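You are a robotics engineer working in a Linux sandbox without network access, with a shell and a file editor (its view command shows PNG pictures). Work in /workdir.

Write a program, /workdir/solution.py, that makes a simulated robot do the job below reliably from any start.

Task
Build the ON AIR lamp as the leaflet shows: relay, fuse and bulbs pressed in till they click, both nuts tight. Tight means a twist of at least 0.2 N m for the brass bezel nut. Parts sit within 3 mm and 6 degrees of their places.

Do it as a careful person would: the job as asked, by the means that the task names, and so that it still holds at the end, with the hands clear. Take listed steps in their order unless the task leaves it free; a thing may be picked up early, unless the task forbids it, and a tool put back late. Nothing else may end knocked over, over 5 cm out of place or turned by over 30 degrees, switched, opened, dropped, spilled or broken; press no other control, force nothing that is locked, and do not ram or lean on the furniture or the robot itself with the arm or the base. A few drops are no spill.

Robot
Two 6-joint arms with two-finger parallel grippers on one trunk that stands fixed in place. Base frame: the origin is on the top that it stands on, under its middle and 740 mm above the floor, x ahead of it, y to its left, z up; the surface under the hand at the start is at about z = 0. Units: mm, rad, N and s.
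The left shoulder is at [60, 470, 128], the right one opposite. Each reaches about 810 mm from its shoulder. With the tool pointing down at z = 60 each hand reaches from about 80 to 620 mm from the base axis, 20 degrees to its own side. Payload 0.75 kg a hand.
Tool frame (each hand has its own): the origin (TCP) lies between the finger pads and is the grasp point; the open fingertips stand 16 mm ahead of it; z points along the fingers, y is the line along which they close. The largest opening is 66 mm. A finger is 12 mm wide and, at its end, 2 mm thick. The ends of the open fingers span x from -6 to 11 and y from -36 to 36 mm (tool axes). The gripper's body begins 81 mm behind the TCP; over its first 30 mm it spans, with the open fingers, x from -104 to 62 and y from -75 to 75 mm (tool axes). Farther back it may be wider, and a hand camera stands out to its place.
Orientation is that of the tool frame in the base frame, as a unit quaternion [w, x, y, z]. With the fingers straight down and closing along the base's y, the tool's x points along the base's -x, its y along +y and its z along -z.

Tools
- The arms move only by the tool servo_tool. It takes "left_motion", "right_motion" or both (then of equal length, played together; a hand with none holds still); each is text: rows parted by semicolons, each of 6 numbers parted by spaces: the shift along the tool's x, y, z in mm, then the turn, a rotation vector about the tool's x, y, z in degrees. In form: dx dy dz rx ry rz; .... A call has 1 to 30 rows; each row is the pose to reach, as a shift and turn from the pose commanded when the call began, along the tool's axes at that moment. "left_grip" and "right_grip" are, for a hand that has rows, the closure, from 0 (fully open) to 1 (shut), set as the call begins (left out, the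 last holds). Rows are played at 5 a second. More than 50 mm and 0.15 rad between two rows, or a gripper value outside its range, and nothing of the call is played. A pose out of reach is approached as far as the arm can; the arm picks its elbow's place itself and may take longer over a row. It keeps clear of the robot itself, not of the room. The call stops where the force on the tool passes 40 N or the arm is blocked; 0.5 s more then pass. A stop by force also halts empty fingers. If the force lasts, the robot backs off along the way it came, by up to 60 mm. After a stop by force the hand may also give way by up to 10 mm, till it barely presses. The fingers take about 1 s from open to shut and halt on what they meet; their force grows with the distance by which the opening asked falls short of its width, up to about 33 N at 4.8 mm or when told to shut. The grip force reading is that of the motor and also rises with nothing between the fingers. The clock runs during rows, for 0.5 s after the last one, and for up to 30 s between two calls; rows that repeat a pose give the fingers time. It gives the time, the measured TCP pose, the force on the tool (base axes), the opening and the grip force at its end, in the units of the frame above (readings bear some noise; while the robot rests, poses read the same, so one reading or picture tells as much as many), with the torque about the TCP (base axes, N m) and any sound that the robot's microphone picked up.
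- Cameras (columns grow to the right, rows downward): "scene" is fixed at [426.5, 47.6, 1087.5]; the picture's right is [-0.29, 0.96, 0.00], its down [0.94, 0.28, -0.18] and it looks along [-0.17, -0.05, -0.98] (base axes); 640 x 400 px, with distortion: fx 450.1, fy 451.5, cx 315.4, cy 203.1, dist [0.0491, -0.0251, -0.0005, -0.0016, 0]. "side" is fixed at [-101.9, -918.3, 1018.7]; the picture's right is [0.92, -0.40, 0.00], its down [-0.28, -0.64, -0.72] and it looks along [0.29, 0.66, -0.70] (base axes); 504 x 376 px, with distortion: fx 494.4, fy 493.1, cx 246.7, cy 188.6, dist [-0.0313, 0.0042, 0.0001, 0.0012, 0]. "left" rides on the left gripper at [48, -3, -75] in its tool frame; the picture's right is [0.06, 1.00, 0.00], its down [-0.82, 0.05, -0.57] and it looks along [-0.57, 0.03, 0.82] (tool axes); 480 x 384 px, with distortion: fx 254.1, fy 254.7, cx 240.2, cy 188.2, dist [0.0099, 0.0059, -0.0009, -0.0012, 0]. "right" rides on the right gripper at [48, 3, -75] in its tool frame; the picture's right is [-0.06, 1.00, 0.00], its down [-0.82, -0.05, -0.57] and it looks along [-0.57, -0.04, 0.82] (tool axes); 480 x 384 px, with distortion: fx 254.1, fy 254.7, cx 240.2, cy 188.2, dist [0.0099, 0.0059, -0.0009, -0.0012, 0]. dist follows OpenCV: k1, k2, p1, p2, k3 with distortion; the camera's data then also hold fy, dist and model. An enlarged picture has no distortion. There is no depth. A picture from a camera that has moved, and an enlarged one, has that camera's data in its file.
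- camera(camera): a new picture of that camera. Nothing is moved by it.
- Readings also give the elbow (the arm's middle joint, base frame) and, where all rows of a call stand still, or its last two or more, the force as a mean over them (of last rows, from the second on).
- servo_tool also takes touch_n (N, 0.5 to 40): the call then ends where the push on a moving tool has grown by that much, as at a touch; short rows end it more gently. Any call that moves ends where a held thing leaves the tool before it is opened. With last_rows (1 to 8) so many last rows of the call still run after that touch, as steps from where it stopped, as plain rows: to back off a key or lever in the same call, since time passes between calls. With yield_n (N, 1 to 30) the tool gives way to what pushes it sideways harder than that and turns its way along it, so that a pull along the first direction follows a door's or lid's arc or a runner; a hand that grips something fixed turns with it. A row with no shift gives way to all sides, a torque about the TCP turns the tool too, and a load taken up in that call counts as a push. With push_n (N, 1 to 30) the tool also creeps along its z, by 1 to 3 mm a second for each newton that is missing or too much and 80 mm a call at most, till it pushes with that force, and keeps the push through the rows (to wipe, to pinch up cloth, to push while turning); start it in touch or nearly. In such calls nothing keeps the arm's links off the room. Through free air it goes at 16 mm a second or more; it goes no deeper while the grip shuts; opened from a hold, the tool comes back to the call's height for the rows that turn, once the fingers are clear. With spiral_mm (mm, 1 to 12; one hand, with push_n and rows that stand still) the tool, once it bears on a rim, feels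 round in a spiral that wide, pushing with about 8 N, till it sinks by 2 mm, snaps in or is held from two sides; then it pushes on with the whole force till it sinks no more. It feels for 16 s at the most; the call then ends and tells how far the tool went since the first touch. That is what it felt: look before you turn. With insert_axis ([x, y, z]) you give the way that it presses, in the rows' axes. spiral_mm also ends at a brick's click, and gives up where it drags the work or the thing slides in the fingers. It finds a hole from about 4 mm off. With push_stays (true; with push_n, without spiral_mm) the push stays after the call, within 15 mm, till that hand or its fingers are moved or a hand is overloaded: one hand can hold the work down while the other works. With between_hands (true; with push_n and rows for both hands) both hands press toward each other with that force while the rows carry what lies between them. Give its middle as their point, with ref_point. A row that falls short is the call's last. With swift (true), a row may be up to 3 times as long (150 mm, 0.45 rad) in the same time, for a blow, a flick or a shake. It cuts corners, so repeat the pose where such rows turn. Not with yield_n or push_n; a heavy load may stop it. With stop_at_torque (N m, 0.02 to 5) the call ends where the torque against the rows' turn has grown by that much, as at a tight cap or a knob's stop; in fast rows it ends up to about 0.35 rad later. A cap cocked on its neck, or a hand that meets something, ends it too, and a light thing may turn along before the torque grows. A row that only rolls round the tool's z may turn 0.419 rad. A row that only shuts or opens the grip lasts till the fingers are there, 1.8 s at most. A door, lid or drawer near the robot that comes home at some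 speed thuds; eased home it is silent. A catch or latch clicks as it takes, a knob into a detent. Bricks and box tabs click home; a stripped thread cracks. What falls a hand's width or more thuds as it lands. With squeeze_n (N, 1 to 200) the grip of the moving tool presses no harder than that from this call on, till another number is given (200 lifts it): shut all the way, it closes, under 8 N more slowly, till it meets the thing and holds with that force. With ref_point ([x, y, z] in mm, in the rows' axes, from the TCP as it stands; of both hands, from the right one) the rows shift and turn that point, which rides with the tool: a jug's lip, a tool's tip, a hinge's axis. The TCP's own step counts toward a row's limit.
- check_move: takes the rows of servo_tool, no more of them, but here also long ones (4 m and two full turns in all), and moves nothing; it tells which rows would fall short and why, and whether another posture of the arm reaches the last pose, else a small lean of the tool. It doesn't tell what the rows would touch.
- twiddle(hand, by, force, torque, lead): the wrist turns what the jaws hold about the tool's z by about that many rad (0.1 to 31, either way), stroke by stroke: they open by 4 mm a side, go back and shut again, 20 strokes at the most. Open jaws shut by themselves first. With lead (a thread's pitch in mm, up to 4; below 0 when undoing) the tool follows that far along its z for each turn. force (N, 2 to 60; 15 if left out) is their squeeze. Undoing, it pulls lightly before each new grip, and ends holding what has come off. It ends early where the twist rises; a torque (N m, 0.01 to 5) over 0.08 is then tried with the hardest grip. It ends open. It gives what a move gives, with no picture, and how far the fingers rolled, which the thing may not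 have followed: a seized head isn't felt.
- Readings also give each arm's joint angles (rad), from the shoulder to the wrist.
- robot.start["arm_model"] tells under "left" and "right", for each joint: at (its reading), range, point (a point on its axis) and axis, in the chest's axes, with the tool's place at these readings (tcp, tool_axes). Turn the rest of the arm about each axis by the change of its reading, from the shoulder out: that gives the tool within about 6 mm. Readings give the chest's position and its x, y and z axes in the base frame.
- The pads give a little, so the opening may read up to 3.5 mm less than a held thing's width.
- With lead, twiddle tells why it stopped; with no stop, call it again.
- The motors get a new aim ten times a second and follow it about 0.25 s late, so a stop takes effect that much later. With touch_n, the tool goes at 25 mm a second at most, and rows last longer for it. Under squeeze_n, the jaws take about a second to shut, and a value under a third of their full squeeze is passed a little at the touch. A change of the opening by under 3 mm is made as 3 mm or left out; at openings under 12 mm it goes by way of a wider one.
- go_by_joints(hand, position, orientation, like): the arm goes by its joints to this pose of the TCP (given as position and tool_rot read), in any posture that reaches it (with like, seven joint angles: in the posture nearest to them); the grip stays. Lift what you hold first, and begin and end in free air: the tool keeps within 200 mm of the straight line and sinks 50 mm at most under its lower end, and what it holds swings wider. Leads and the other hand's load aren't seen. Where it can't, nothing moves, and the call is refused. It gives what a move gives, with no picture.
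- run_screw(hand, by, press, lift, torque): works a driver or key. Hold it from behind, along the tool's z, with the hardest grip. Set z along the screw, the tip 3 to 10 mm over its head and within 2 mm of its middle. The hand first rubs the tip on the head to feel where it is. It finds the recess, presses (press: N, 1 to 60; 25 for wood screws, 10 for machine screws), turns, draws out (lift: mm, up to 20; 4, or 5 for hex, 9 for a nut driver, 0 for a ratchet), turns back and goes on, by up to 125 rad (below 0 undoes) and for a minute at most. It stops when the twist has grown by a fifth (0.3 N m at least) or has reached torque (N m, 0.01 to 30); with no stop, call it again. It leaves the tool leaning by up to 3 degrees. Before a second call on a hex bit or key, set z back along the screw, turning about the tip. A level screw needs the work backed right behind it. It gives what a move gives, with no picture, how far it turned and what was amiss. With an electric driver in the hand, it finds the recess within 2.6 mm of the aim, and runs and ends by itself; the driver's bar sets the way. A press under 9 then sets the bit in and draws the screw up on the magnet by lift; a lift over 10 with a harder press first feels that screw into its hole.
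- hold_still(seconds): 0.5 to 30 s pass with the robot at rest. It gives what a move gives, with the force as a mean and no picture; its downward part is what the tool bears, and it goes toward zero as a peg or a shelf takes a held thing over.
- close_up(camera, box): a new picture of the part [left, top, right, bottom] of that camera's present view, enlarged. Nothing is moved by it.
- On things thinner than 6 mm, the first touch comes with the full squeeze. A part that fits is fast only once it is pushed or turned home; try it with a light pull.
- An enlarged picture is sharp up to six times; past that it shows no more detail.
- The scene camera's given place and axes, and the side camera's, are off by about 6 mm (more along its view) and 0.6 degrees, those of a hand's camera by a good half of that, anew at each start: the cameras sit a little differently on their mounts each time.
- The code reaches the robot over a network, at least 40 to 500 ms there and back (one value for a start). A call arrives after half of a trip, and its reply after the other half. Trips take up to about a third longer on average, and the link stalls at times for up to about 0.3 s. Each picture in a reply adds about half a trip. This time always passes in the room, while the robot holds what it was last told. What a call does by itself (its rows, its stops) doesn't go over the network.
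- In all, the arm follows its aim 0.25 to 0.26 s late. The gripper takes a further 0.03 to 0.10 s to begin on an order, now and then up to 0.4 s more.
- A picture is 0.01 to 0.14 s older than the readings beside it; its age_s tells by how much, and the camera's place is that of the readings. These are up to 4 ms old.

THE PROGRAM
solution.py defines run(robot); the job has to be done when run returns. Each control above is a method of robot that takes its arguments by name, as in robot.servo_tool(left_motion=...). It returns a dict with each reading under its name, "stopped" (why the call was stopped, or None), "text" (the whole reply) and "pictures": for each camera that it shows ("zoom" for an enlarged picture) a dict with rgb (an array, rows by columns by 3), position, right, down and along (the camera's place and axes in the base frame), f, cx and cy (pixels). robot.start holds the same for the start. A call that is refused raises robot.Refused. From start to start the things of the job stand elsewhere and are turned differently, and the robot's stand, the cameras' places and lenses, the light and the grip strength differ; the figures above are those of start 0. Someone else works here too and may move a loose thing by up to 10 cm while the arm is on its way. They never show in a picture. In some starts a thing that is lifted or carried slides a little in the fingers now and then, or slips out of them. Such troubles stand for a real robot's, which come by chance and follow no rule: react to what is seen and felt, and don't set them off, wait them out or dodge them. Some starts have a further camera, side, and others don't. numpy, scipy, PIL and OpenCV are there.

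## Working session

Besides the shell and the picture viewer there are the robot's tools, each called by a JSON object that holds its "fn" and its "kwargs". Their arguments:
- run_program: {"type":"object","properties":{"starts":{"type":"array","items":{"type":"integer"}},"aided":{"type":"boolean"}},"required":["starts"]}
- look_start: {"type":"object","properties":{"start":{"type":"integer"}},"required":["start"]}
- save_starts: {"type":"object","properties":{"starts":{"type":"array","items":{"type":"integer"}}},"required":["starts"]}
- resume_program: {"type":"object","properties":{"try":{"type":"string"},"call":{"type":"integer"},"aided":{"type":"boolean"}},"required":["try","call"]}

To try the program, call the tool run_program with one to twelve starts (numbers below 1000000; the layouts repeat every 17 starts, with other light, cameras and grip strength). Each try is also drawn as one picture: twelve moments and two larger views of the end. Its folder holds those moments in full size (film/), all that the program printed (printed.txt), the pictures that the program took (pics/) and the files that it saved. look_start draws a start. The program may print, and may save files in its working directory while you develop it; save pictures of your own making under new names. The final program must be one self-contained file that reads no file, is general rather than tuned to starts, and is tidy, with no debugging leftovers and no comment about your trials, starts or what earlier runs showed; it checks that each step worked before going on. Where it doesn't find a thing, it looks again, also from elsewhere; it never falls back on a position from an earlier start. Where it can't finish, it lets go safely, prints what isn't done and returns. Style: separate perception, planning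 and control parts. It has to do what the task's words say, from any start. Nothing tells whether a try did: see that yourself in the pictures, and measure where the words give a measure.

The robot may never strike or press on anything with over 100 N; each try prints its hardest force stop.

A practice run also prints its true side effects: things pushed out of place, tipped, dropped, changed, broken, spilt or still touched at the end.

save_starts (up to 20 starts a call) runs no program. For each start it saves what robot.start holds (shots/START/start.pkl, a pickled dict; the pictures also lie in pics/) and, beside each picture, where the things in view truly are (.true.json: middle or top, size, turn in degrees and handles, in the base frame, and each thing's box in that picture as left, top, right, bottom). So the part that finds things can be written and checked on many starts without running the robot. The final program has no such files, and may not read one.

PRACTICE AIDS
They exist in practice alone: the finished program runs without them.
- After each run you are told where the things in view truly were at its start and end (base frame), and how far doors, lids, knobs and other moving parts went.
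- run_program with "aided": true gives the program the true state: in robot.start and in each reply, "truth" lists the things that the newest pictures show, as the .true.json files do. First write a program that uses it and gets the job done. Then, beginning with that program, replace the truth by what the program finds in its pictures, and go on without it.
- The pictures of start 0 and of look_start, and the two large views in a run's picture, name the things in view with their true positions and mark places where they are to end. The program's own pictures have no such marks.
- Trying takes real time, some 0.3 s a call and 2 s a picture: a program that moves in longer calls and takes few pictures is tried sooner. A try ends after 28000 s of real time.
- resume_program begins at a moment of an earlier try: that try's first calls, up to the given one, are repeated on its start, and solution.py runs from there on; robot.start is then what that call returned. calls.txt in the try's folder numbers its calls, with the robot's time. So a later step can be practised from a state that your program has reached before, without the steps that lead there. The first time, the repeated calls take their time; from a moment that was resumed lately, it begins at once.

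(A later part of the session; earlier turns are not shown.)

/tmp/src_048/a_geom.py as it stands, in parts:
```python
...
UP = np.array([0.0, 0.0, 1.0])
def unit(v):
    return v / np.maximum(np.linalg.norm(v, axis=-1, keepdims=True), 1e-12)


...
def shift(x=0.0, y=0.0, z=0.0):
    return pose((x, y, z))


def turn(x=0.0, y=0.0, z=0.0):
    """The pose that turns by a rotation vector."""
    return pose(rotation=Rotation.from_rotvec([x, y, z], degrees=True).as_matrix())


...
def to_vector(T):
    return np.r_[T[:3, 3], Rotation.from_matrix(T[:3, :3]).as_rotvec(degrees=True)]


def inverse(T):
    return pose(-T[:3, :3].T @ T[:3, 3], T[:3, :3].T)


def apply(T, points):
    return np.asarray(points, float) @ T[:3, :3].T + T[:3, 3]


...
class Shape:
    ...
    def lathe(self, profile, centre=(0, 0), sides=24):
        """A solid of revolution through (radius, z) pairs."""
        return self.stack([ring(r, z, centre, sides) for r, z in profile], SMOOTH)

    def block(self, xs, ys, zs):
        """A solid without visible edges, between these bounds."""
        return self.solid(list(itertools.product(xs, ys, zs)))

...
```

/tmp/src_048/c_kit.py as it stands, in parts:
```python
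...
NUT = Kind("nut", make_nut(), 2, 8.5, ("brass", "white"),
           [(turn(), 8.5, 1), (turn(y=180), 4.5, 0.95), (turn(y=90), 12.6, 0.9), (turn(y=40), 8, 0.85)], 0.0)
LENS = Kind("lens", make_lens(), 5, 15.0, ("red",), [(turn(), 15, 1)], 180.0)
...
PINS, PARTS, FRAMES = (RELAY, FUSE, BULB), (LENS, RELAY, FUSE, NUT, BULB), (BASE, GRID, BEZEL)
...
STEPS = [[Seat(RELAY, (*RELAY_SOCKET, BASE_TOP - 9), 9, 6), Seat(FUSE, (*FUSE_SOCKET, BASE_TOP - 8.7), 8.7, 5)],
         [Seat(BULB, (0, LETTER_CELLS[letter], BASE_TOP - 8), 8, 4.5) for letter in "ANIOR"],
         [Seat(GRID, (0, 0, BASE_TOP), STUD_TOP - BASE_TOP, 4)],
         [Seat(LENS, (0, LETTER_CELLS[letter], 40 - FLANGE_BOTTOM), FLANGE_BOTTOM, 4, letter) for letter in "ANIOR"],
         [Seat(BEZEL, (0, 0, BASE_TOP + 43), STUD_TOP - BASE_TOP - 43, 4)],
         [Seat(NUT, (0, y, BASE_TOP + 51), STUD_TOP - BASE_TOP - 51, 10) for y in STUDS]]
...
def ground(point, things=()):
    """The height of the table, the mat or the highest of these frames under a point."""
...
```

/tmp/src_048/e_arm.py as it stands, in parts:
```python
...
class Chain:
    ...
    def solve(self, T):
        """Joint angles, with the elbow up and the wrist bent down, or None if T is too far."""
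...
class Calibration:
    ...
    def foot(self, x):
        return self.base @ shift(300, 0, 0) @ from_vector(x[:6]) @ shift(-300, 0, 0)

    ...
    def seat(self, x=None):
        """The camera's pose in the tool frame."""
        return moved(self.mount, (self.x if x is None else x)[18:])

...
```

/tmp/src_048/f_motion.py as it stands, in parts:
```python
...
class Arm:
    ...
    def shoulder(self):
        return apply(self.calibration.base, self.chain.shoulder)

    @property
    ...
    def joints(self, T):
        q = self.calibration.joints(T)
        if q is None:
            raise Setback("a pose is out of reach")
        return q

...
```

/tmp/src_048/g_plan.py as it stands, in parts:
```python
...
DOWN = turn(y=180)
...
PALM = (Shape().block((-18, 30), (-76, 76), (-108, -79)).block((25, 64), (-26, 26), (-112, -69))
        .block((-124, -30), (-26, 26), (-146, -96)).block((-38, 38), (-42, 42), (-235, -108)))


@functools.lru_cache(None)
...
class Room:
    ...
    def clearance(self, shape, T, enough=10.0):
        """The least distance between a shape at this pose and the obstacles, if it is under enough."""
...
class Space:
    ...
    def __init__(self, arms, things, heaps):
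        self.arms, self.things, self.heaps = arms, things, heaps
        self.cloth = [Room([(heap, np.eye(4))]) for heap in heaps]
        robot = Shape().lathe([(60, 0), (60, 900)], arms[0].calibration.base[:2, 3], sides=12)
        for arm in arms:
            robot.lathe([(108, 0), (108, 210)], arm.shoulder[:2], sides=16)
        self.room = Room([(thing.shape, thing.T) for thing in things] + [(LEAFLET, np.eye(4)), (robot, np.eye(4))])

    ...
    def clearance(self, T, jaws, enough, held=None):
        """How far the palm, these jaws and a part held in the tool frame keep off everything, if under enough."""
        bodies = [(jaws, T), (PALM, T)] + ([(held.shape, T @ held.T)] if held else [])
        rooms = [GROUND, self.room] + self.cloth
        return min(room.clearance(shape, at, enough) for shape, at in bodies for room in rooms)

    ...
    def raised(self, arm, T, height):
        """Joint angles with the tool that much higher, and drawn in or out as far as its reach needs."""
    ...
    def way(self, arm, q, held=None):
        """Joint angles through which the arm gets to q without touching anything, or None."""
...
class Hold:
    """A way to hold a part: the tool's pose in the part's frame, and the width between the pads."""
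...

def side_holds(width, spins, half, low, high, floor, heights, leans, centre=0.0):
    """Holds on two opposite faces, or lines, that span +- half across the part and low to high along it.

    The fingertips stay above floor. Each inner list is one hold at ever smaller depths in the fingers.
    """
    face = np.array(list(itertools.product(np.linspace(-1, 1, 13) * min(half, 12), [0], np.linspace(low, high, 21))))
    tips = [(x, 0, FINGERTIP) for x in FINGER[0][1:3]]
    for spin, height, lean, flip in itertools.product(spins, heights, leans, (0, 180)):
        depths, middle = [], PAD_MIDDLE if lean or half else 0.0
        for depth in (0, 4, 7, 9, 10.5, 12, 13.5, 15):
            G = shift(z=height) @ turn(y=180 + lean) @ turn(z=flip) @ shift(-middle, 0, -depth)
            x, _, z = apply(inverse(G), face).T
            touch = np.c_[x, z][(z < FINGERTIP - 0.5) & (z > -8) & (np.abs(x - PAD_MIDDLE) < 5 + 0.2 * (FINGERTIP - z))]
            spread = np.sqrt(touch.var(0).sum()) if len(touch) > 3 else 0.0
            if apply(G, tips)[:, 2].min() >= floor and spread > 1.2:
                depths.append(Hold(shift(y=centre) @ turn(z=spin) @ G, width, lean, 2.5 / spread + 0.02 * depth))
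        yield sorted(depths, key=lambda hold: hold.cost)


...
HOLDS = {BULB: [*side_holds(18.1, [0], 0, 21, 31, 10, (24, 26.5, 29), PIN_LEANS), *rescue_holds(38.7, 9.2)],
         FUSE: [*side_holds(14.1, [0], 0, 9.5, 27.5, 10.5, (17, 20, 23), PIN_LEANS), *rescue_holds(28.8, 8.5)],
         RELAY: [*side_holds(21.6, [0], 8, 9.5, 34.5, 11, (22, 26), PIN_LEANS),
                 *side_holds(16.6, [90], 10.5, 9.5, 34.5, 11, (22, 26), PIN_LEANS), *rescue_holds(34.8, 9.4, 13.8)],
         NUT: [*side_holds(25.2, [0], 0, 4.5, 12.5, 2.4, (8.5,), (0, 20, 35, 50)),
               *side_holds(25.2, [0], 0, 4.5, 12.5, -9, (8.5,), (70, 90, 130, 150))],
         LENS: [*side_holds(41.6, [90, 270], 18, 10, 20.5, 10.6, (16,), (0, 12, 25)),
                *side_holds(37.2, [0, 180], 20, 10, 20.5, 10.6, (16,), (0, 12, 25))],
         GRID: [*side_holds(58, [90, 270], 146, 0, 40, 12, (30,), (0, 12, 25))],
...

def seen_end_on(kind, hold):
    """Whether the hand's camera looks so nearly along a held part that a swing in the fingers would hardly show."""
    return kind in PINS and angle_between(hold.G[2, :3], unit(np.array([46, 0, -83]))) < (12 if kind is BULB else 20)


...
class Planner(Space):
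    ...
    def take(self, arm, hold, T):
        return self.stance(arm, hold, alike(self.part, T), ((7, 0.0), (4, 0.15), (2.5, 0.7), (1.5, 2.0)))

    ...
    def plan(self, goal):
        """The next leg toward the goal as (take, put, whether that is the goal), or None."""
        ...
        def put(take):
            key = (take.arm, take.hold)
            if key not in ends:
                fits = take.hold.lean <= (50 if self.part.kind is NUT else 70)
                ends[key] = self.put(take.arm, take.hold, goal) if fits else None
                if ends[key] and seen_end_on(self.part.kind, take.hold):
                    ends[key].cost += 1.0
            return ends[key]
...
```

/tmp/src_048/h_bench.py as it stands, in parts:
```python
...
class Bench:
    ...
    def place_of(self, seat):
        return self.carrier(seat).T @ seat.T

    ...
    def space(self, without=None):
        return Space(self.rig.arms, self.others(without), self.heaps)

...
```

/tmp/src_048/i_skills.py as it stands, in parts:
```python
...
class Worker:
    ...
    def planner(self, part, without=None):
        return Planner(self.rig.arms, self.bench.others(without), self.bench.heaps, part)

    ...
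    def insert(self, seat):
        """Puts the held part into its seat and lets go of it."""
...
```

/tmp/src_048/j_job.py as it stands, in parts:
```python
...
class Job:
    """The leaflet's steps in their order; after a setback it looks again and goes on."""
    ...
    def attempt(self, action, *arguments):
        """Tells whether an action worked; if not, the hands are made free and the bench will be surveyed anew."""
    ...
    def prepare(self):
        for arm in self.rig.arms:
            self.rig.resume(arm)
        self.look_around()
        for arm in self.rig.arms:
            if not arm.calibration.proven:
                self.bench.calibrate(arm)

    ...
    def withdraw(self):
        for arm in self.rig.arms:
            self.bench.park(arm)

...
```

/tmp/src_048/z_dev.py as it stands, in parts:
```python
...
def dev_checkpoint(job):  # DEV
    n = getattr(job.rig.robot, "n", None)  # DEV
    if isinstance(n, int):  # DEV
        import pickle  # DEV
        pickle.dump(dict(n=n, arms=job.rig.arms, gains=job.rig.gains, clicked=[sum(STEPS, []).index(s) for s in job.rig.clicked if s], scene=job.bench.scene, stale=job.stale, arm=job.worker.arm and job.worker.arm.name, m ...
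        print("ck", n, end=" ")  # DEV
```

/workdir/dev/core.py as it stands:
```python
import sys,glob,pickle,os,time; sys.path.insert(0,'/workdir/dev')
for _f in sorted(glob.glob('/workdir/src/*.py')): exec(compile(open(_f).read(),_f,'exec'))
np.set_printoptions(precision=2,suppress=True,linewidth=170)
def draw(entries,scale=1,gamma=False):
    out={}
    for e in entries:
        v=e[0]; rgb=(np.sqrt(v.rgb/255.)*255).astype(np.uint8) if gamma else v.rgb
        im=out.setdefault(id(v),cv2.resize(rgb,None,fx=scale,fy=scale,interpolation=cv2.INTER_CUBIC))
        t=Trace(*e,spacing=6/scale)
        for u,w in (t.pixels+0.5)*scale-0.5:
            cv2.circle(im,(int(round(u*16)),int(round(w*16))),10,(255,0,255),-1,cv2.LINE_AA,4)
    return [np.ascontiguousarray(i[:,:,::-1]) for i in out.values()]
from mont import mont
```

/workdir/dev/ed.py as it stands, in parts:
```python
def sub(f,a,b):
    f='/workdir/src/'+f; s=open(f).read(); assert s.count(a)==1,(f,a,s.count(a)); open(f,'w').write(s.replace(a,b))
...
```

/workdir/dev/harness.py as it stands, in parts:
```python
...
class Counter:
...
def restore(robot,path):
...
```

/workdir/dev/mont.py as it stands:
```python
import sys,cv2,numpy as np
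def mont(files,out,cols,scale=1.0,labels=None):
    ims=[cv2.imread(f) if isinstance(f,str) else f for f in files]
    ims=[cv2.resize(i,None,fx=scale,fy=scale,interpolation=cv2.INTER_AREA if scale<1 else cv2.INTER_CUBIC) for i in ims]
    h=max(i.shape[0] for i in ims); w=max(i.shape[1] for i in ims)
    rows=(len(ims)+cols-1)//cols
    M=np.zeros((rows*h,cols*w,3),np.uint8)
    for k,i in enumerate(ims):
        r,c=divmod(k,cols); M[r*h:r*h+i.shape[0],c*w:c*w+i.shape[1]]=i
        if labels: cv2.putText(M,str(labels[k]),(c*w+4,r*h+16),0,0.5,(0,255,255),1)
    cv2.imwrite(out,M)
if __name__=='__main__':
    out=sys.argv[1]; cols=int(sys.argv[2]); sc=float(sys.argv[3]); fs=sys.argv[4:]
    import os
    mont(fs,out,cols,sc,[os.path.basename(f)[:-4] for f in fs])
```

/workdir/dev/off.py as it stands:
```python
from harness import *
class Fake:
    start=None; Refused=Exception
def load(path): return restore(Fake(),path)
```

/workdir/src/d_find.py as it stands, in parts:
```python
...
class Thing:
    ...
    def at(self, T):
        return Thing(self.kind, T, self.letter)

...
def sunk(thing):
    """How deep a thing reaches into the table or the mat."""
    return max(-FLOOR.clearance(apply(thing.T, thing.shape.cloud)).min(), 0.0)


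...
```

```bash
cd /workdir; python - <<'EOF'
import json,glob,numpy as np
rows=[]
for d in sorted(glob.glob('/workdir/shots/*')):
    seen={}
    for f in glob.glob(d+'/pics/*.true.json'):
        J=json.load(open(f))
        for t in J['things']:
            if 'centre' in t: seen[t['name']+str(np.round(t['centre'],-1))]=t
    for t in seen.values():
        p=np.array(t['centre'])
        dist=min(np.hypot(p[0]-60,p[1]-s*470) for s in (1,-1))
        rows.append((round(dist),d.split('/')[-1],t['name'],p.round().tolist(),round(np.hypot(p[0],p[1])),t.get('tilt')))
rows.sort()
for r in rows[:30]: print(r)
print('trunk'); 
for r in sorted(rows,key=lambda r:r[4])[:10]: print(r)
EOF
```

```text
(150, '1002', 'red letter lens', [200.0, -417.0, 21.0], 462, 0)
(150, '1019', 'red letter lens', [200.0, -417.0, 21.0], 462, 0)
(150, '1036', 'red letter lens', [200.0, -417.0, 21.0], 462, 0)
(150, '1053', 'red letter lens', [200.0, -417.0, 21.0], 462, 0)
(150, '1070', 'red letter lens', [200.0, -417.0, 21.0], 462, 0)
(150, '1087', 'red letter lens', [200.0, -417.0, 21.0], 462, 0)
(150, '16', 'red letter lens', [200.0, -417.0, 21.0], 462, 0)
(155, '1009', 'red letter lens', [200.0, 403.0, 21.0], 450, 0)
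(155, '1026', 'red letter lens', [200.0, 403.0, 21.0], 450, 0)
(155, '1043', 'red letter lens', [200.0, 403.0, 21.0], 450, 0)
(155, '1060', 'red letter lens', [200.0, 403.0, 21.0], 450, 0)
(155, '1077', 'red letter lens', [200.0, 403.0, 21.0], 450, 0)
(155, '1094', 'red letter lens', [200.0, 403.0, 21.0], 450, 0)
(155, '6', 'red letter lens', [200.0, 403.0, 21.0], 450, 0)
(156, '1010', 'red letter lens', [147.0, 340.0, 11.0], 370, 0)
(156, '1027', 'red letter lens', [147.0, 340.0, 11.0], 370, 0)
(156, '1044', 'red letter lens', [147.0, 340.0, 11.0], 370, 0)
(156, '1061', 'red letter lens', [147.0, 340.0, 11.0], 370, 0)
(156, '1078', 'red letter lens', [147.0, 340.0, 11.0], 370, 0)
(156, '1095', 'red letter lens', [147.0, 340.0, 11.0], 370, 0)
(156, '7', 'red letter lens', [147.0, 340.0, 11.0], 370, 0)
(162, '1007', 'red letter lens', [170.0, -351.0, 17.0], 390, 14)
(162, '1024', 'red letter lens', [170.0, -351.0, 17.0], 390, 14)
(162, '1041', 'red letter lens', [170.0, -351.0, 17.0], 390, 14)
(162, '1058', 'red letter lens', [170.0, -351.0, 17.0], 390, 14)
(162, '1075', 'red letter lens', [170.0, -351.0, 17.0], 390, 14)
(162, '1092', 'red letter lens', [170.0, -351.0, 17.0], 390, 14)
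(162, '4', 'red letter lens', [170.0, -351.0, 17.0], 390, 14)
(165, '1006', 'red letter lens', [193.0, 373.0, 21.0], 420, 0)
(165, '1023', 'red letter lens', [193.0, 373.0, 21.0], 420, 0)
trunk
(402, '1010', 'red letter lens', [147.0, -78.0, 11.0], 166, 0)
(402, '1027', 'red letter lens', [147.0, -78.0, 11.0], 166, 0)
(402, '1044', 'red letter lens', [147.0, -78.0, 11.0], 166, 0)
(402, '1061', 'red letter lens', [147.0, -78.0, 11.0], 166, 0)
(402, '1078', 'red letter lens', [147.0, -78.0, 11.0], 166, 0)
(402, '1095', 'red letter lens', [147.0, -78.0, 11.0], 166, 0)
(402, '7', 'red letter lens', [147.0, -78.0, 11.0], 166, 0)
(401, '1008', 'red letter lens', [152.0, -80.0, 15.0], 172, 8)
(401, '1025', 'red letter lens', [152.0, -80.0, 15.0], 172, 8)
(401, '1042', 'red letter lens', [152.0, -80.0, 15.0], 172, 8)
```

```bash
cd /workdir/dev; cat > t208b.py <<'EOF'
from off import *
for d in sorted(glob.glob('/workdir/runs/04[2-6]*')):
    c=sorted(glob.glob(d+'/ck*.pkl'))
    if len(c)<10: continue
    out=[]
    for k in (0,9):
        job=load(c[k][len('/workdir/runs/'):])
        for a in job.rig.arms:
            cal=a.calibration
            if k==0: out.append(a.shoulder[:2].round())
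            out.append(apply(cal.foot(cal.x),a.chain.shoulder).round())
    print(d[-13:],*out)
EOF
python t208b.py
```

```text
042_start1079 [-207.  436.] [-202.  440.  127.] [-207. -504.] [-203. -504.  128.] [-202.  440.  127.] [-203. -504.  128.]
/044_start102 [-169.  539.] [-205.  536.  129.] [-182. -401.] [-197. -403.  129.] [-204.  536.  129.] [-196. -403.  128.]
046_start2006 [-201.  537.] [-205.  536.  129.] [-201. -403.] [-197. -404.  129.] [-204.  535.  128.] [-197. -404.  128.]
046_start2007 [-209.  426.] [-201.  435.  128.] [-212. -514.] [-201. -506.  129.] [-201.  435.  128.] [-201. -506.  128.]
046_start2008 [-202.  527.] [-196.  537.  128.] [-207. -413.] [-202. -404.  129.] [-196.  537.  128.] [-202. -404.  128.]
046_start2010 [-202.  438.] [-200.  433.  130.] [-203. -502.] [-204. -503.  129.] [-199.  432.  127.] [-203. -503.  128.]
046_start2012 [-194.  445.] [-201.  439.  127.] [-194. -495.] [-208. -505.  129.] [-201.  439.  128.] [-208. -505.  128.]
046_start2016 [-194.  438.] [-200.  434.  129.] [-206. -502.] [-205. -506.  128.] [-200.  434.  128.] [-205. -506.  127.]
046_start2017 [-186.  441.] [-208.  435.  127.] [-178. -499.] [-198. -503.  128.] [-208.  436.  127.] [-197. -503.  127.]
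046_start2018 [-188.  427.] [-192.  435.  129.] [-182. -513.] [-193. -503.  128.] [-192.  435.  128.] [-193. -504.  128.]
046_start2019 [-191.  440.] [-196.  434.  130.] [-189. -500.] [-193. -508.  130.] [-195.  434.  128.] [-193. -507.  128.]
046_start2020 [-212.  439.] [-203.  439.  129.] [-204. -501.] [-195. -509.  130.] [-203.  439.  128.] [-195. -509.  129.]
046_start2021 [-198.  441.] [-192.  436.  129.] [-193. -499.] [-198. -505.  129.] [-191.  436.  128.] [-197. -505.  128.]
046_start2022 [-188.  540.] [-208.  536.  128.] [-189. -400.] [-203. -406.  128.] [-208.  536.  128.] [-203. -406.  127.]
```

```bash
cd /workdir/dev; cat > sweep_ped.py <<'EOF'
from off import *
import core, collections
c=sorted(glob.glob('/workdir/runs/046_start2020/ck*.pkl'))
job=load(c[12][len('/workdir/runs/'):])
b=job.bench; b.heaps=[]
name=sys.argv[1]; N=int(sys.argv[2])
if name=='lens':
    part=[t for t in b.things if t.letter=='O'][0]; seat=[s for s in STEPS[3] if s.letter=='O'][0]
else:
    job=load(c[0][len('/workdir/runs/'):]); b=job.bench; b.heaps=[]
    part=[t for t in b.things if t.kind.name==name][0]; seat=[s for s in sum(STEPS,[]) if s.kind.name==name][0]
b.things=[t for t in b.things if t.fitted or t is part or t.kind not in PARTS]
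R=np.random.default_rng(1); res=collections.defaultdict(lambda:[0,0,0]); t0=time.time()
for k in range(N):
    arm=job.rig.arms[k%2]; true=np.array([-200,435 if arm.side>0 else -505,0.])
    d=R.uniform(135,195); a=np.radians(R.uniform(-15,100))*-arm.side
    mid=true+d*np.array([np.cos(a),np.sin(a),0])
    rest,h,_=part.kind.rests[0]
    slope=np.eye(4)
    if R.random()<0.4 and name=='lens':
        slope=turn(*np.cross(UP,unit(true-mid))*14); h=15+6-ground(mid)
    T=shift(mid[0],mid[1],ground(mid)+h+0.05)@slope@turn(z=R.uniform(0,360))@rest@shift(z=-part.kind.middle)
    while sunk(part.at(T))>0.3: T=shift(z=0.5)@T
    part.T=T
    leg=job.worker.planner(part).plan(b.place_of(seat))
    r=res[int(d//10*10),slope[2,2]<1]; r[0]+=1; r[1]+=leg is None; r[2]+=bool(leg and not leg[2])
for k in sorted(res): print(k,'n, fail, stopover',res[k])
print(time.time()-t0)
EOF
python sweep_ped.py lens 150
```

```text
(130, np.False_) n, fail, stopover [6, 3, 1]
(130, np.True_) n, fail, stopover [5, 5, 0]
(140, np.False_) n, fail, stopover [9, 1, 5]
(140, np.True_) n, fail, stopover [13, 13, 0]
(150, np.False_) n, fail, stopover [16, 0, 11]
(150, np.True_) n, fail, stopover [14, 10, 3]
(160, np.False_) n, fail, stopover [14, 0, 5]
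(160, np.True_) n, fail, stopover [12, 3, 5]
(170, np.False_) n, fail, stopover [18, 0, 6]
(170, np.True_) n, fail, stopover [10, 0, 8]
(180, np.False_) n, fail, stopover [12, 0, 7]
(180, np.True_) n, fail, stopover [12, 0, 7]
(190, np.False_) n, fail, stopover [5, 0, 2]
(190, np.True_) n, fail, stopover [4, 0, 3]
54.77589249610901
```

```bash
cd /workdir/dev; python - <<'EOF'
from ed import *
sub('e_arm.py' if False else 'f_motion.py','''        return apply(self.calibration.base, self.chain.shoulder)
''','''        return apply(self.calibration.foot(self.calibration.x), self.chain.shoulder)
''')
sub('g_plan.py','''            robot.lathe([(108, 0), (108, 210)], arm.shoulder[:2], sides=16)
''','''            for radius, top in PEDESTAL:
                robot.lathe([(radius, 0), (radius, top)], arm.shoulder[:2], sides=16)
''')
sub('g_plan.py','''        .block((-124, -30), (-26, 26), (-146, -96)).block((-38, 38), (-42, 42), (-235, -108)))
''','''        .block((-124, -30), (-26, 26), (-146, -96)).block((-38, 38), (-42, 42), (-235, -108)))
PEDESTAL = ((114, 28), (88, 210))  # An arm's foot plate and its turret: radius and height.
''')
sub('g_plan.py','''         LENS: [*side_holds(41.6, [90, 270], 18, 10, 20.5, 10.6, (16,), (0, 12, 25)),
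                *side_holds(37.2, [0, 180], 20, 10, 20.5, 10.6, (16,), (0, 12, 25))],''','''         LENS: [*side_holds(41.6, [90, 270], 18, 10, 20.5, 10.6, (16,), (0, 12, 25, 37, 50)),
                *side_holds(37.2, [0, 180], 20, 10, 20.5, 10.6, (16,), (0, 12, 25, 37, 50))],''')
sub('g_plan.py','''                fits = take.hold.lean <= (50 if self.part.kind is NUT else 70)
''','''                fits = take.hold.lean <= STEEPEST.get(self.part.kind, 70)
''')
sub('g_plan.py','''

def seen_end_on(''','''STEEPEST = {NUT: 50, LENS: 25}  # The greatest lean of a hold with which a part is put into its seat.


def seen_end_on(''')
EOF
grep -n -B3 -A4 STEEPEST ../src/g_plan.py | head -40; python sweep_ped.py lens 150; python - <<'EOF'
import sys; sys.path.insert(0,'/workdir/dev')
from off import *
for d in HOLDS[LENS][:10:2]:
    print([(h.lean,round(h.cost,2),to_vector(inverse(h.G))[:3].round(1).tolist()) for h in d])
EOF
```

```text
247-         GRID: [*side_holds(58, [90, 270], 146, 0, 40, 12, (30,), (0, 12, 25))],
248-         BEZEL: [*side_holds(58, [90, 270], 172, 0, 8, 0.5, (4.5,), (0, 12, 25), centre=4.0),
249-                 *side_holds(55.2, [0, 180], 20, 0, 8, 0.5, (4.5,), (0, 12, 25), centre=24.0)]}
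250:STEEPEST = {NUT: 50, LENS: 25}  # The greatest lean of a hold with which a part is put into its seat.
251-
252-
253-def seen_end_on(kind, hold):
254-    """Whether the hand's camera looks so nearly along a held part that a swing in the fingers would hardly show."""
--
401-        def put(take):
402-            key = (take.arm, take.hold)
403-            if key not in ends:
404:                fits = take.hold.lean <= STEEPEST.get(self.part.kind, 70)
405-                ends[key] = self.put(take.arm, take.hold, goal) if fits else None
406-                if ends[key] and seen_end_on(self.part.kind, take.hold):
407-                    ends[key].cost += 1.0
408-            return ends[key]
(130, np.False_) n, fail, stopover [6, 0, 3]
(130, np.True_) n, fail, stopover [5, 0, 5]
(140, np.False_) n, fail, stopover [9, 0, 4]
(140, np.True_) n, fail, stopover [13, 0, 8]
(150, np.False_) n, fail, stopover [16, 0, 9]
(150, np.True_) n, fail, stopover [14, 0, 10]
(160, np.False_) n, fail, stopover [14, 0, 5]
(160, np.True_) n, fail, stopover [12, 0, 6]
(170, np.False_) n, fail, stopover [18, 0, 6]
(170, np.True_) n, fail, stopover [10, 0, 8]
(180, np.False_) n, fail, stopover [12, 0, 7]
(180, np.True_) n, fail, stopover [12, 0, 7]
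(190, np.False_) n, fail, stopover [5, 0, 2]
(190, np.True_) n, fail, stopover [4, 0, 3]
103.97397875785828
[(0, np.float64(0.82), [2.0, 0.0, 28.0]), (0, np.float64(0.9), [2.0, 0.0, 29.5]), (0, np.float64(1.0), [2.0, 0.0, 31.0])]
[(12, np.float64(0.84), [-1.3, -0.0, 27.7]), (12, np.float64(0.92), [-1.3, -0.0, 29.2]), (12, np.float64(1.0), [-1.3, -0.0, 30.7])]
[(25, np.float64(0.86), [-4.8, 0.0, 28.0]), (25, np.float64(0.94), [-4.8, -0.0, 29.5])]
[(37, np.float64(0.8), [-7.6, 0.0, 26.3]), (37, np.float64(0.87), [-7.6, 0.0, 27.8])]
[(50, np.float64(0.85), [-10.3, 0.0, 25.3])]
```

```bash
cd /workdir/dev; python - <<'EOF'
from ed import *
sub('g_plan.py','''def side_holds(width, spins, half, low, high, floor, heights, leans, centre=0.0):''','''def side_holds(width, spins, half, low, high, floor, heights, leans, centre=0.0, toll=0.0):''')
sub('g_plan.py','''                depths.append(Hold(shift(y=centre) @ turn(z=spin) @ G, width, lean, 2.5 / spread + 0.02 * depth))
''','''                cost = toll + 2.5 / spread + 0.02 * depth
                depths.append(Hold(shift(y=centre) @ turn(z=spin) @ G, width, lean, cost))
''')
sub('g_plan.py','''         LENS: [*side_holds(41.6, [90, 270], 18, 10, 20.5, 10.6, (16,), (0, 12, 25, 37, 50)),
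                *side_holds(37.2, [0, 180], 20, 10, 20.5, 10.6, (16,), (0, 12, 25, 37, 50))],''','''         LENS: [depths for leans, toll in (((0, 12, 25), 0.0), ((37, 50), 1.0))
                for width, spins, half in ((41.6, [90, 270], 18), (37.2, [0, 180], 20))
                for depths in side_holds(width, spins, half, 10, 20.5, 10.6, (16,), leans, toll=toll)],''')
EOF
cat > ../solution.py <<'EOF'
import sys; sys.path.insert(0,'/workdir/dev')
from harness import *
def run(robot):
    job=Job(Counter(robot)); job.prepare(); b=job.bench; w=job.worker; rig=job.rig
    core.dev_checkpoint(job)
    seat=[s for s in STEPS[3] if s.letter=='O'][0]
    real=[t for t in b.things if t.letter=='O'][0]
    keep=b.things; part=real.at(real.T); b.things=[t for t in keep if t.kind not in PARTS]+[part]; heaps=b.heaps; b.heaps=[]
    R=np.random.default_rng(1)
    for k in range(40):
        arm=rig.arms[k%2]; true=arm.shoulder*(1,1,0)
        d=R.uniform(135,165); a=np.radians(R.uniform(-15,100))*-arm.side
        mid=true+d*np.array([np.cos(a),np.sin(a),0]); h=15; slope=np.eye(4)
        if R.random()<0.5: slope=turn(*np.cross(UP,unit(true-mid))*14); h=21-ground(mid)
        T=shift(mid[0],mid[1],ground(mid)+h+0.05)@slope@turn(z=R.uniform(0,360))@shift(z=-15)
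        while sunk(part.at(T))>0.3: T=shift(z=0.5)@T
        part.T=T
        takes=[t for t in w.planner(part).takes(T) if t.arm is arm]
        if not takes: print(k,'none'); continue
        take=takes[0]; space=b.space()
        up=space.raised(arm,take.tool,45); way=up and space.way(arm,up[0])
        if not way: print(k,'no way',bool(up)); continue
        stops=[arm.q]+way+[arm.joints(take.tool)]; n=28//(len(stops)-1)
        path=[q for a_,b_ in zip(stops,stops[1:]) for q in np.linspace(a_,b_,n+1)[1:]]
        r=robot.check_move(**{arm.name+'_motion':arm.rows(path)})
        print(k,round(d),take.hold.lean,np.degrees(path[-1]).round(),'palm',round(space.room.clearance(PALM,take.tool,40)),r['text'][:260].replace('\n',' | '))
    b.things=keep; b.heaps=heaps
    near_=min([t for t in b.things if t.kind is LENS],key=lambda t:min(np.linalg.norm((t.middle-a.shoulder)[:2]) for a in rig.arms))
    seat=[s for s in STEPS[3] if s.letter==near_.letter][0]
    job.attempt(w.bring,near_,seat)
    job.attempt(w.put_back)
    job.withdraw()
EOF
```

```text
(no output)
```

{"fn": "run_program", "kwargs": {"starts": [208], "aided": true}}

```text
start 208: the program crashed; ended at 218 s after 118 calls; force stops 0; side effects: none; picture: runs/049_start208/film.png
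truly, at the start (base frame, mm): white reflector grid middle [370.0, 35.0, 32.0], turned -90.0 degrees; red letter lens middle [170.0, -351.0, 17.0], turned 115.0 degrees; red letter lens middle [285.0, -207.0, 21.0], turned -153.0 degrees; red letter lens middle [265.0, 297.0, 21.0], turned 158.0 degrees; red letter lens middle [330.0, 477.0, 11.0], turned 65.0 degrees; red letter lens middle [165.0, 224.0, 16.0], turned 170.0 degrees; black lamp bezel middle [463.0, 35.0, 22.0], turned -90.0 degrees; blue tally relay middle [424.0, 263.0, 19.0], turned -129.0 degrees; orange fuse carrier middle [428.0, -194.0, 17.0], turned 167.0 degrees; push-in bulb middle [363.0, 370.0, 19.0], turned 19.0 degrees; push-in bulb middle [502.0, 443.0, 14.0], turned 77.0 degrees; push-in bulb middle [402.0, 314.0, 19.0], turned -63.0 degrees; push-in bulb middle [495.0, -249.0, 19.0], turned -169.0 degrees; push-in bulb middle [416.0, -300.0, 19.0], turned -120.0 degrees; brass bezel nut middle [382.0, -341.0, 17.0], turned -72.0 degrees; brass bezel nut middle [493.0, -297.0, 17.0], turned -37.0 degrees
truly, at the end (base frame, mm): white reflector grid middle [370.0, 35.0, 32.0], turned -90.0 degrees; red letter lens middle [137.0, -311.0, 11.0], turned 127.0 degrees; red letter lens middle [285.0, -207.0, 21.0], turned -153.0 degrees; red letter lens middle [265.0, 297.0, 21.0], turned 158.0 degrees; red letter lens middle [330.0, 477.0, 11.0], turned 65.0 degrees; red letter lens middle [165.0, 224.0, 16.0], turned 170.0 degrees; black lamp bezel middle [463.0, 35.0, 22.0], turned -90.0 degrees; blue tally relay middle [424.0, 263.0, 19.0], turned -129.0 degrees; orange fuse carrier middle [427.0, -194.0, 17.0], turned 159.0 degrees; push-in bulb middle [362.0, 373.0, 19.0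], turned 106.0 degrees; push-in bulb middle [502.0, 443.0, 14.0], turned 78.0 degrees; push-in bulb middle [400.0, 311.0, 19.0], turned -135.0 degrees; push-in bulb middle [494.0, -244.0, 19.0], turned 103.0 degrees; push-in bulb middle [413.0, -299.0, 19.0], turned 169.0 degrees; brass bezel nut middle [382.0, -341.0, 17.0], turned -72.0 degrees; brass bezel nut middle [493.0, -297.0, 17.0], turned -37.0 degrees
16, 17, 18, 19, 20, 21, 22, 23, 24, 25, 26, 27, 28 (row 14: the arm would meet the robot's body; short by 4.0 mm and 0.017 rad; another posture of the arm reaches the last pose)
30 153 25 [101.  -8. 147. -12.  62. -27.] palm 22 left hand would fall short: row 16, 17, 18, 19, 20, 21, 22, 23, 24, 25, 26, 27, 28 (row 16: the arm would meet the robot's body; short by 5.0 mm and 0.0 rad; no clear posture reaches the last pose from here; it does with the tool turned by [0.175, 0.157, 0.105
31 148 37 [  2.  -8. 146.  21.  67.   2.] palm 21 every row is in reach
32 144 37 [ 43. -10. 147. -12.  67.  -7.] palm 17 left hand would fall short: row 14, 15, 16, 17, 18, 19, 20, 21, 22, 23, 24, 25, 26, 27, 28 (row 14: the arm would meet the robot's body; short by 9.0 mm and 0.052 rad; no clear posture reaches the last pose from here; it does with the tool turned by [-0.262, 0
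33 164 12 [ 77. -12. 147.  -1.  57. -16.] palm 28 every row is in reach
34 153 12 [ 89. -14. 149.   4.  56.  -1.] palm 21 every row is in reach
35 137 37 [ 44.  -9. 145.   0.  67.  -4.] palm 23 every row is in reach
36 150 25 [ 78. -17. 150.   1.  57.  -3.] palm 16 every row is in reach
37 151 25 [ 21.  -7. 146. -12.  64. -27.] palm 28 right hand would fall short: row 15, 16, 17, 18, 19, 20, 21, 22, 23, 24, 25, 26, 27, 28 (row 15: the arm would meet the robot's body; short by 5.0 mm and 0.017 rad; no clear posture reaches the last pose from here; it does with the tool turned by [-0.209, 0.15
38 144 25 [ 88. -18. 151.  -1.  58.  -4.] palm 8 every row is in reach
39 141 25 [ 31. -19. 151.   2.  60.  -4.] palm 9 every row is in reach
   #1 examine lens O score 0.06 moved [-4.7 2.7 3.3] [1.6 1.5 4.2] cal 0.7/0.16(1.00,24)
Setback: the lens O is not where it was seen.
Traceback (most recent call last):
  File "solution.py", line 31, in run
    job.attempt(w.put_back)
    ~~~~~~~~~~~^^^^^^^^^^^^
  File "/workdir/src/j_job.py", line 25, in attempt
    action(*arguments)
    ~~~~~~^^^^^^^^^^^^
  File "/workdir/src/i_skills.py", line 173, in put_back
    lowest = [apply(T, grasp.part.shape.cloud)[:, 2].min() for T in (grasp.part.T, grasp.origin @ grasp.held.T)]
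                                                                     ^^^^^^^^^^
AttributeError: 'NoneType' object has no attribute 'part'
```

```bash
cd /workdir; grep -v "^   \[" runs/049_start208/printed.txt | sed 's/row [0-9, ]* (/(/' | cut -c1-230; ls runs/049_start208/pics | tail -6
```

```text
      resume True [-0.69  0.31  0.07]
      resume True [-0.4  -0.46  0.95]
      frame base 0.97 [-0.8  -0.12  1.67 -0.05  2.09  0.  ]
      frame grid 0.99 [-0.17 -0.12  1.57 -0.13  0.56  0.01]
      frame bezel 0.99 [ 0.06  0.04 -0.74 -0.15  0.68 -0.  ]
   survey: gr[110,,,0] be[203,,,0] N[,,25,-242] R[-96,189] A[,,5,262] O[,-92,-387] I[,70,442] re[160,231] fu[,170,-225] nu[,122,-376] nu[,233,-333] bu[244,413] bu[137,284] bu[,243,-283] bu[,157,-327] bu[,95,333]
       cal 22.8/4.57(0.83,570)       cal 16.3/1.20(0.95,651)       cal 2.3/1.05(0.95,716)       cal 1.9/0.66(0.93,585)       cal 0.9/0.28(0.95,221)       cal 1.2/0.43(0.95,314)       cal 1.0/0.24(0.98,168)       cal 0.9/0.18(0.97,
       cal 12.6/3.63(0.82,586)       cal 2.9/1.92(0.93,599)       cal 3.5/0.46(0.91,686)       cal 2.1/0.43(0.95,606)       cal 1.1/0.22(0.96,162)       cal 0.9/0.52(0.94,287)       cal 0.6/0.16(0.99,163)       cal 1.1/0.08(0.98,3
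ck 67 0 150 25 [100. -17. 150.  -2.  57.  -4.] palm 15 every row is in reach
1 144 25 [ 42.  -5. 144.  -4.  67. -14.] palm 28 every row is in reach
2 151 12 [-14. -15. 150.   5.  56.  -1.] palm 21 every row is in reach
3 145 25 [ 74. -18. 150.   4.  59.  -3.] palm 12 every row is in reach
4 139 37 [  9. -10. 147.  19.  66.   2.] palm 14 every row is in reach
5 158 25 [  5. -16. 149.  12.  59.   3.] palm 18 every row is in reach
6 164 12 [ 70. -12. 147.   2.  56.  -9.] palm 30 every row is in reach
7 140 25 [110.  -7. 146.  -7.  66. -19.] palm 21 right hand would fall short: (row 14: the arm would meet the robot's body; short by 11.0 mm and 0.07 rad; another posture of the arm reaches the last pose)
8 154 12 [ 83. -16. 151.  -4.  54. -31.] palm 17 left hand would fall short: (row 25: the arm would meet the robot's body; short by 6.0 mm and 0.0 rad; no clear posture reaches the last pose from here; it does with the tool turned
9 136 37 [ 31.  -9. 146.  12.  67.  -1.] palm 18 every row is in reach
10 154 12 [ 83. -14. 149.   3.  56.  -3.] palm 22 every row is in reach
11 160 12 [ 53. -17. 149.  -6.  59. -36.] palm 20 every row is in reach
12 139 25 [ 77.  -5. 144.   5.  65.  -0.] palm 31 every row is in reach
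13 141 50 [103.   2. 141. -15.  75.  -5.] palm 35 right hand would fall short: (row 14: the arm would meet the robot's body; short by 4.0 mm and 0.035 rad; another posture of the arm reaches the last pose)
14 161 12 [ 86. -13. 148.   1.  56. -12.] palm 24 every row is in reach
15 143 25 [-14.  -5. 143.   2.  67.  -5.] palm 35 every row is in reach
16 160 25 [ 26. -18. 148.  -4.  60.  -8.] palm 21 every row is in reach
17 159 25 [ 89. -15. 148.   8.  59.  -1.] palm 23 every row is in reach
18 162 12 [ 42. -17. 149.  -4.  57. -34.] palm 23 every row is in reach
19 155 12 [ 81. -15. 150.  11.  56.  24.] palm 19 every row is in reach
20 155 12 [ 12. -16. 148.   4.  59.  -2.] palm 24 every row is in reach
21 160 12 [-14. -13. 148.   7.  57.  12.] palm 23 every row is in reach
22 146 25 [ 22.  -6. 142.   3.  68.  -4.] palm 36 every row is in reach
23 147 25 [-22. -18. 150.   8.  59.  -0.] palm 10 every row is in reach
24 138 50 [ 82.   2. 142. -13.  74.  -2.] palm 34 every row is in reach
25 155 12 [ 37. -16. 148.   0.  60. -12.] palm 20 every row is in reach
26 159 12 [ 22. -15. 147.   5.  59.   2.] palm 27 every row is in reach
27 165 25 [ 18. -14. 147.  -3.  59.  -7.] palm 28 every row is in reach
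28 143 25 [ 60.  -6. 145.  12.  64.  12.] palm 24 every row is in reach
29 146 25 [ 48.  -6. 145.  -9.  65. -22.] palm 27 right hand would fall short: (row 14: the arm would meet the robot's body; short by 4.0 mm and 0.017 rad; another posture of the arm reaches the last pose)
30 153 25 [101.  -8. 147. -12.  62. -27.] palm 22 left hand would fall short: (row 16: the arm would meet the robot's body; short by 5.0 mm and 0.0 rad; no clear posture reaches the last pose from here; it does with the tool turne
31 148 37 [  2.  -8. 146.  21.  67.   2.] palm 21 every row is in reach
32 144 37 [ 43. -10. 147. -12.  67.  -7.] palm 17 left hand would fall short: (row 14: the arm would meet the robot's body; short by 9.0 mm and 0.052 rad; no clear posture reaches the last pose from here; it does with the tool tur
33 164 12 [ 77. -12. 147.  -1.  57. -16.] palm 28 every row is in reach
34 153 12 [ 89. -14. 149.   4.  56.  -1.] palm 21 every row is in reach
35 137 37 [ 44.  -9. 145.   0.  67.  -4.] palm 23 every row is in reach
36 150 25 [ 78. -17. 150.   1.  57.  -3.] palm 16 every row is in reach
37 151 25 [ 21.  -7. 146. -12.  64. -27.] palm 28 right hand would fall short: (row 15: the arm would meet the robot's body; short by 5.0 mm and 0.017 rad; no clear posture reaches the last pose from here; it does with the tool tu
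38 144 25 [ 88. -18. 151.  -1.  58.  -4.] palm 8 every row is in reach
39 141 25 [ 31. -19. 151.   2.  60.  -4.] palm 9 every row is in reach
   #1 examine lens O score 0.06 moved [-4.7 2.7 3.3] [1.6 1.5 4.2] cal 0.7/0.16(1.00,24)
Setback: the lens O is not where it was seen.
Traceback (most recent call last):
  File "solution.py", line 31, in run
    job.attempt(w.put_back)
    ~~~~~~~~~~~^^^^^^^^^^^^
  File "/workdir/src/j_job.py", line 25, in attempt
    action(*arguments)
    ~~~~~~^^^^^^^^^^^^
  File "/workdir/src/i_skills.py", line 173, in put_back
    lowest = [apply(T, grasp.part.shape.cloud)[:, 2].min() for T in (grasp.part.T, grasp.origin @ grasp.held.T)]
                                                                     ^^^^^^^^^^
AttributeError: 'NoneType' object has no attribute 'part'
082_right.json
082_right.png
132_right.json
132_right.png
137_right.json
137_right.png
```

View /workdir/runs/049_start208/film.png

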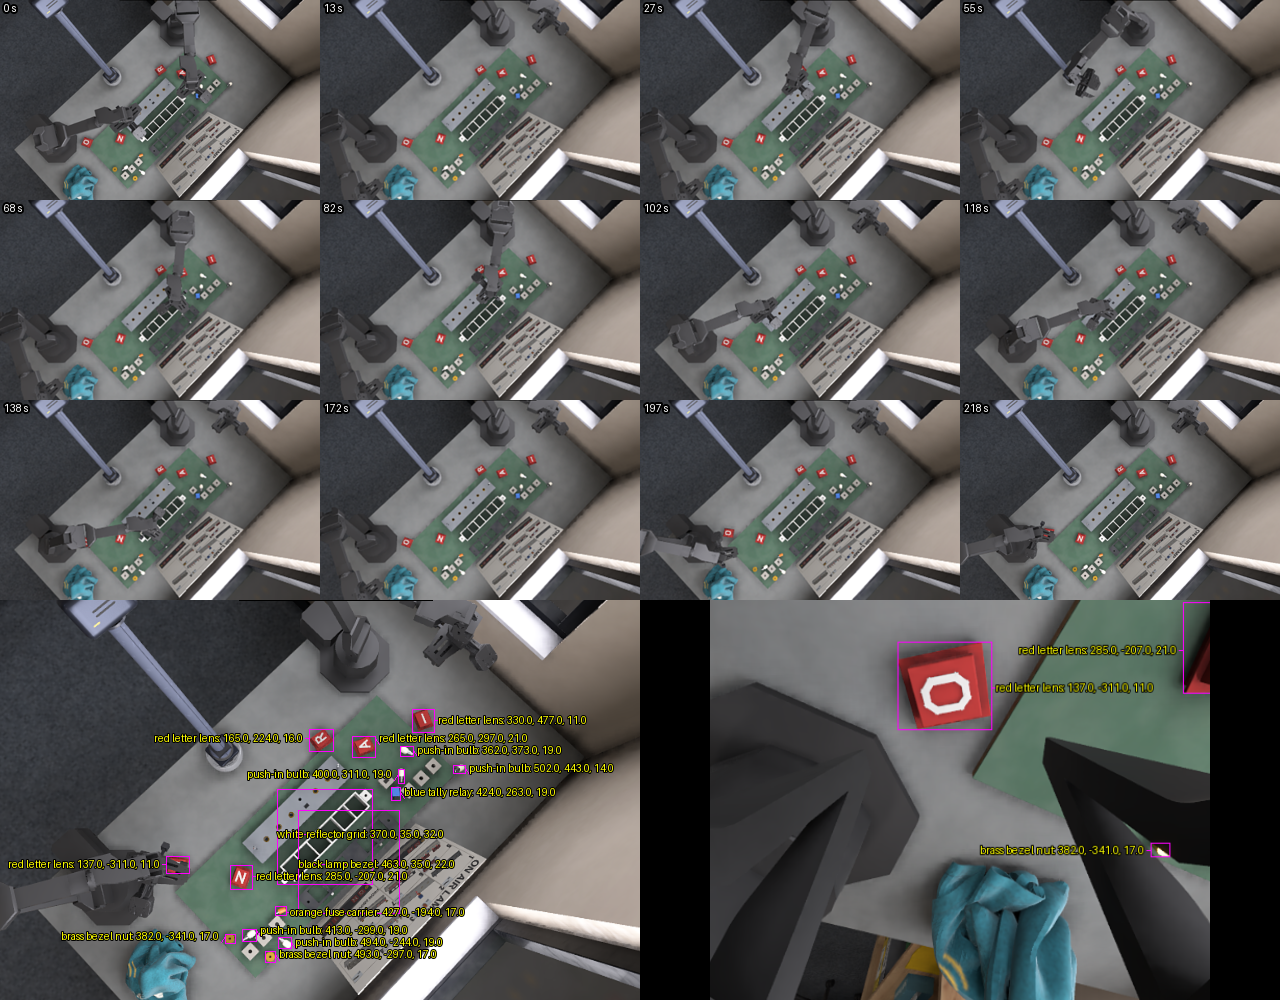

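```bash
cd /workdir; grep -l "short" runs/*/printed.txt | wc -l; grep -h "short" runs/0[0-4]*/printed.txt | grep -v "would fall short" | cut -c1-330 | sort | uniq -c | sort -rn | head -20
```

```text
7
      1 core.Setback: the arm fell short of its way
      1 While putting the bulb back: the arm fell short of its way.
      1 While putting a part back: the arm fell short of its way.
      1 Setback: the arm fell short of its way.
      1    [331 servo_tool] right hand out of reach, approached as far as the arm can: row 3 (row 3: the arm would meet the robot's body; short by 6.0 mm and 0.017 rad) | heard: snap 
      1    [214 servo_tool] left hand out of reach, approached as far as the arm can: row 1 (row 1: the arm would meet the robot's body; short by 6.0 mm and 0.017 rad) 
      1    [213 servo_tool] left hand out of reach, approached as far as the arm can: row 2 (row 2: the arm would meet the robot's body; short by 18.0 mm and 0.0 rad) 
      1    [1556 servo_tool] right hand out of reach, approached as far as the arm can: row 5 (row 5: the arm can't take that pose from this posture; short by 14.0 mm and 0.07 rad) 
      1     raise Setback("the arm fell short of its way")
```

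```bash
cd /workdir; cat > solution.py <<'EOF'
import sys; sys.path.insert(0,'/workdir/dev')
from harness import *
import re
def run(robot):
    job=restore(robot,'049_start208/ck0067.pkl'); rig=job.rig
    R=np.random.default_rng(2); data=[]; t0=time.time()
    while len(data)<700 and time.time()-t0<900:
        arm=rig.arms[len(data)%2]; ch=arm.chain
        a=np.radians(R.uniform(-15,100))*-arm.side; out=np.array([np.cos(a),np.sin(a),0])
        z=R.uniform(12,30) if R.random()<0.5 else R.uniform(30,150)
        tilt=R.uniform(0,60); ax=R.uniform(0,2*np.pi)
        rot=turn(tilt*np.cos(ax),tilt*np.sin(ax),0)@turn(z=R.uniform(0,360))@DOWN
        qs=[]
        for d in np.arange(300,100,-8):
            q=ch.solve(shift(*(ch.shoulder*(1,1,0)+d*out+z*UP))@rot)
            if q is None or (np.abs(q-ch.limits.mean(1))>np.diff(ch.limits)[:,0]/2-0.07).any() or abs(q[4])<0.25 or abs(q[3])>2.4 or qs and np.abs(q-qs[-1]).max()>0.5: break
            qs.append(q)
        if len(qs)<10: continue
        path=list(np.linspace(arm.aim,qs[0],6)[1:-1])+qs
        try: text=robot.check_move(**{arm.name+'_motion':arm.rows(path[:30])})['text']
        except robot.Refused as e: continue
        data.append((arm.name,path[:30],text))
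    pickle.dump(data,open('self.pkl','wb')); print(len(data),time.time()-t0)
EOF
```

```text
(no output)
```

{"fn": "resume_program", "kwargs": {"try": "049_start208", "call": 67, "aided": true}}

```text
start 208: the program ran to its end; ended at 291 s after 700 calls; force stops 0; side effects: none; picture: runs/050_start208/film.png
truly, at the start (base frame, mm): white reflector grid middle [370.0, 35.0, 32.0], turned -90.0 degrees; red letter lens middle [170.0, -351.0, 17.0], turned 115.0 degrees; red letter lens middle [285.0, -207.0, 21.0], turned -153.0 degrees; red letter lens middle [265.0, 297.0, 21.0], turned 158.0 degrees; red letter lens middle [330.0, 477.0, 11.0], turned 65.0 degrees; red letter lens middle [165.0, 224.0, 16.0], turned 170.0 degrees; black lamp bezel middle [463.0, 35.0, 22.0], turned -90.0 degrees; blue tally relay middle [424.0, 263.0, 19.0], turned -129.0 degrees; orange fuse carrier middle [428.0, -194.0, 17.0], turned 167.0 degrees; push-in bulb middle [363.0, 370.0, 19.0], turned 19.0 degrees; push-in bulb middle [502.0, 443.0, 14.0], turned 77.0 degrees; push-in bulb middle [402.0, 314.0, 19.0], turned -63.0 degrees; push-in bulb middle [495.0, -249.0, 19.0], turned -169.0 degrees; push-in bulb middle [416.0, -300.0, 19.0], turned -120.0 degrees; brass bezel nut middle [382.0, -341.0, 17.0], turned -72.0 degrees; brass bezel nut middle [493.0, -297.0, 17.0], turned -37.0 degrees
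truly, at the end (base frame, mm): white reflector grid middle [370.0, 35.0, 32.0], turned -90.0 degrees; red letter lens middle [170.0, -351.0, 17.0], turned 115.0 degrees; red letter lens middle [285.0, -207.0, 21.0], turned -153.0 degrees; red letter lens middle [265.0, 297.0, 21.0], turned 158.0 degrees; red letter lens middle [330.0, 477.0, 11.0], turned 65.0 degrees; red letter lens middle [165.0, 224.0, 16.0], turned 170.0 degrees; black lamp bezel middle [463.0, 35.0, 22.0], turned -90.0 degrees; blue tally relay middle [424.0, 263.0, 19.0], turned -129.0 degrees; orange fuse carrier middle [428.0, -194.0, 17.0], turned 167.0 degrees; push-in bulb middle [363.0, 370.0, 19.0], turned 19.0 degrees; push-in bulb middle [502.0, 443.0, 14.0], turned 77.0 degrees; push-in bulb middle [402.0, 314.0, 19.0], turned -63.0 degrees; push-in bulb middle [495.0, -249.0, 19.0], turned -169.0 degrees; push-in bulb middle [416.0, -300.0, 19.0], turned -120.0 degrees; brass bezel nut middle [382.0, -341.0, 17.0], turned -72.0 degrees; brass bezel nut middle [493.0, -297.0, 17.0], turned -37.0 degrees
700 191.06185269355774
```

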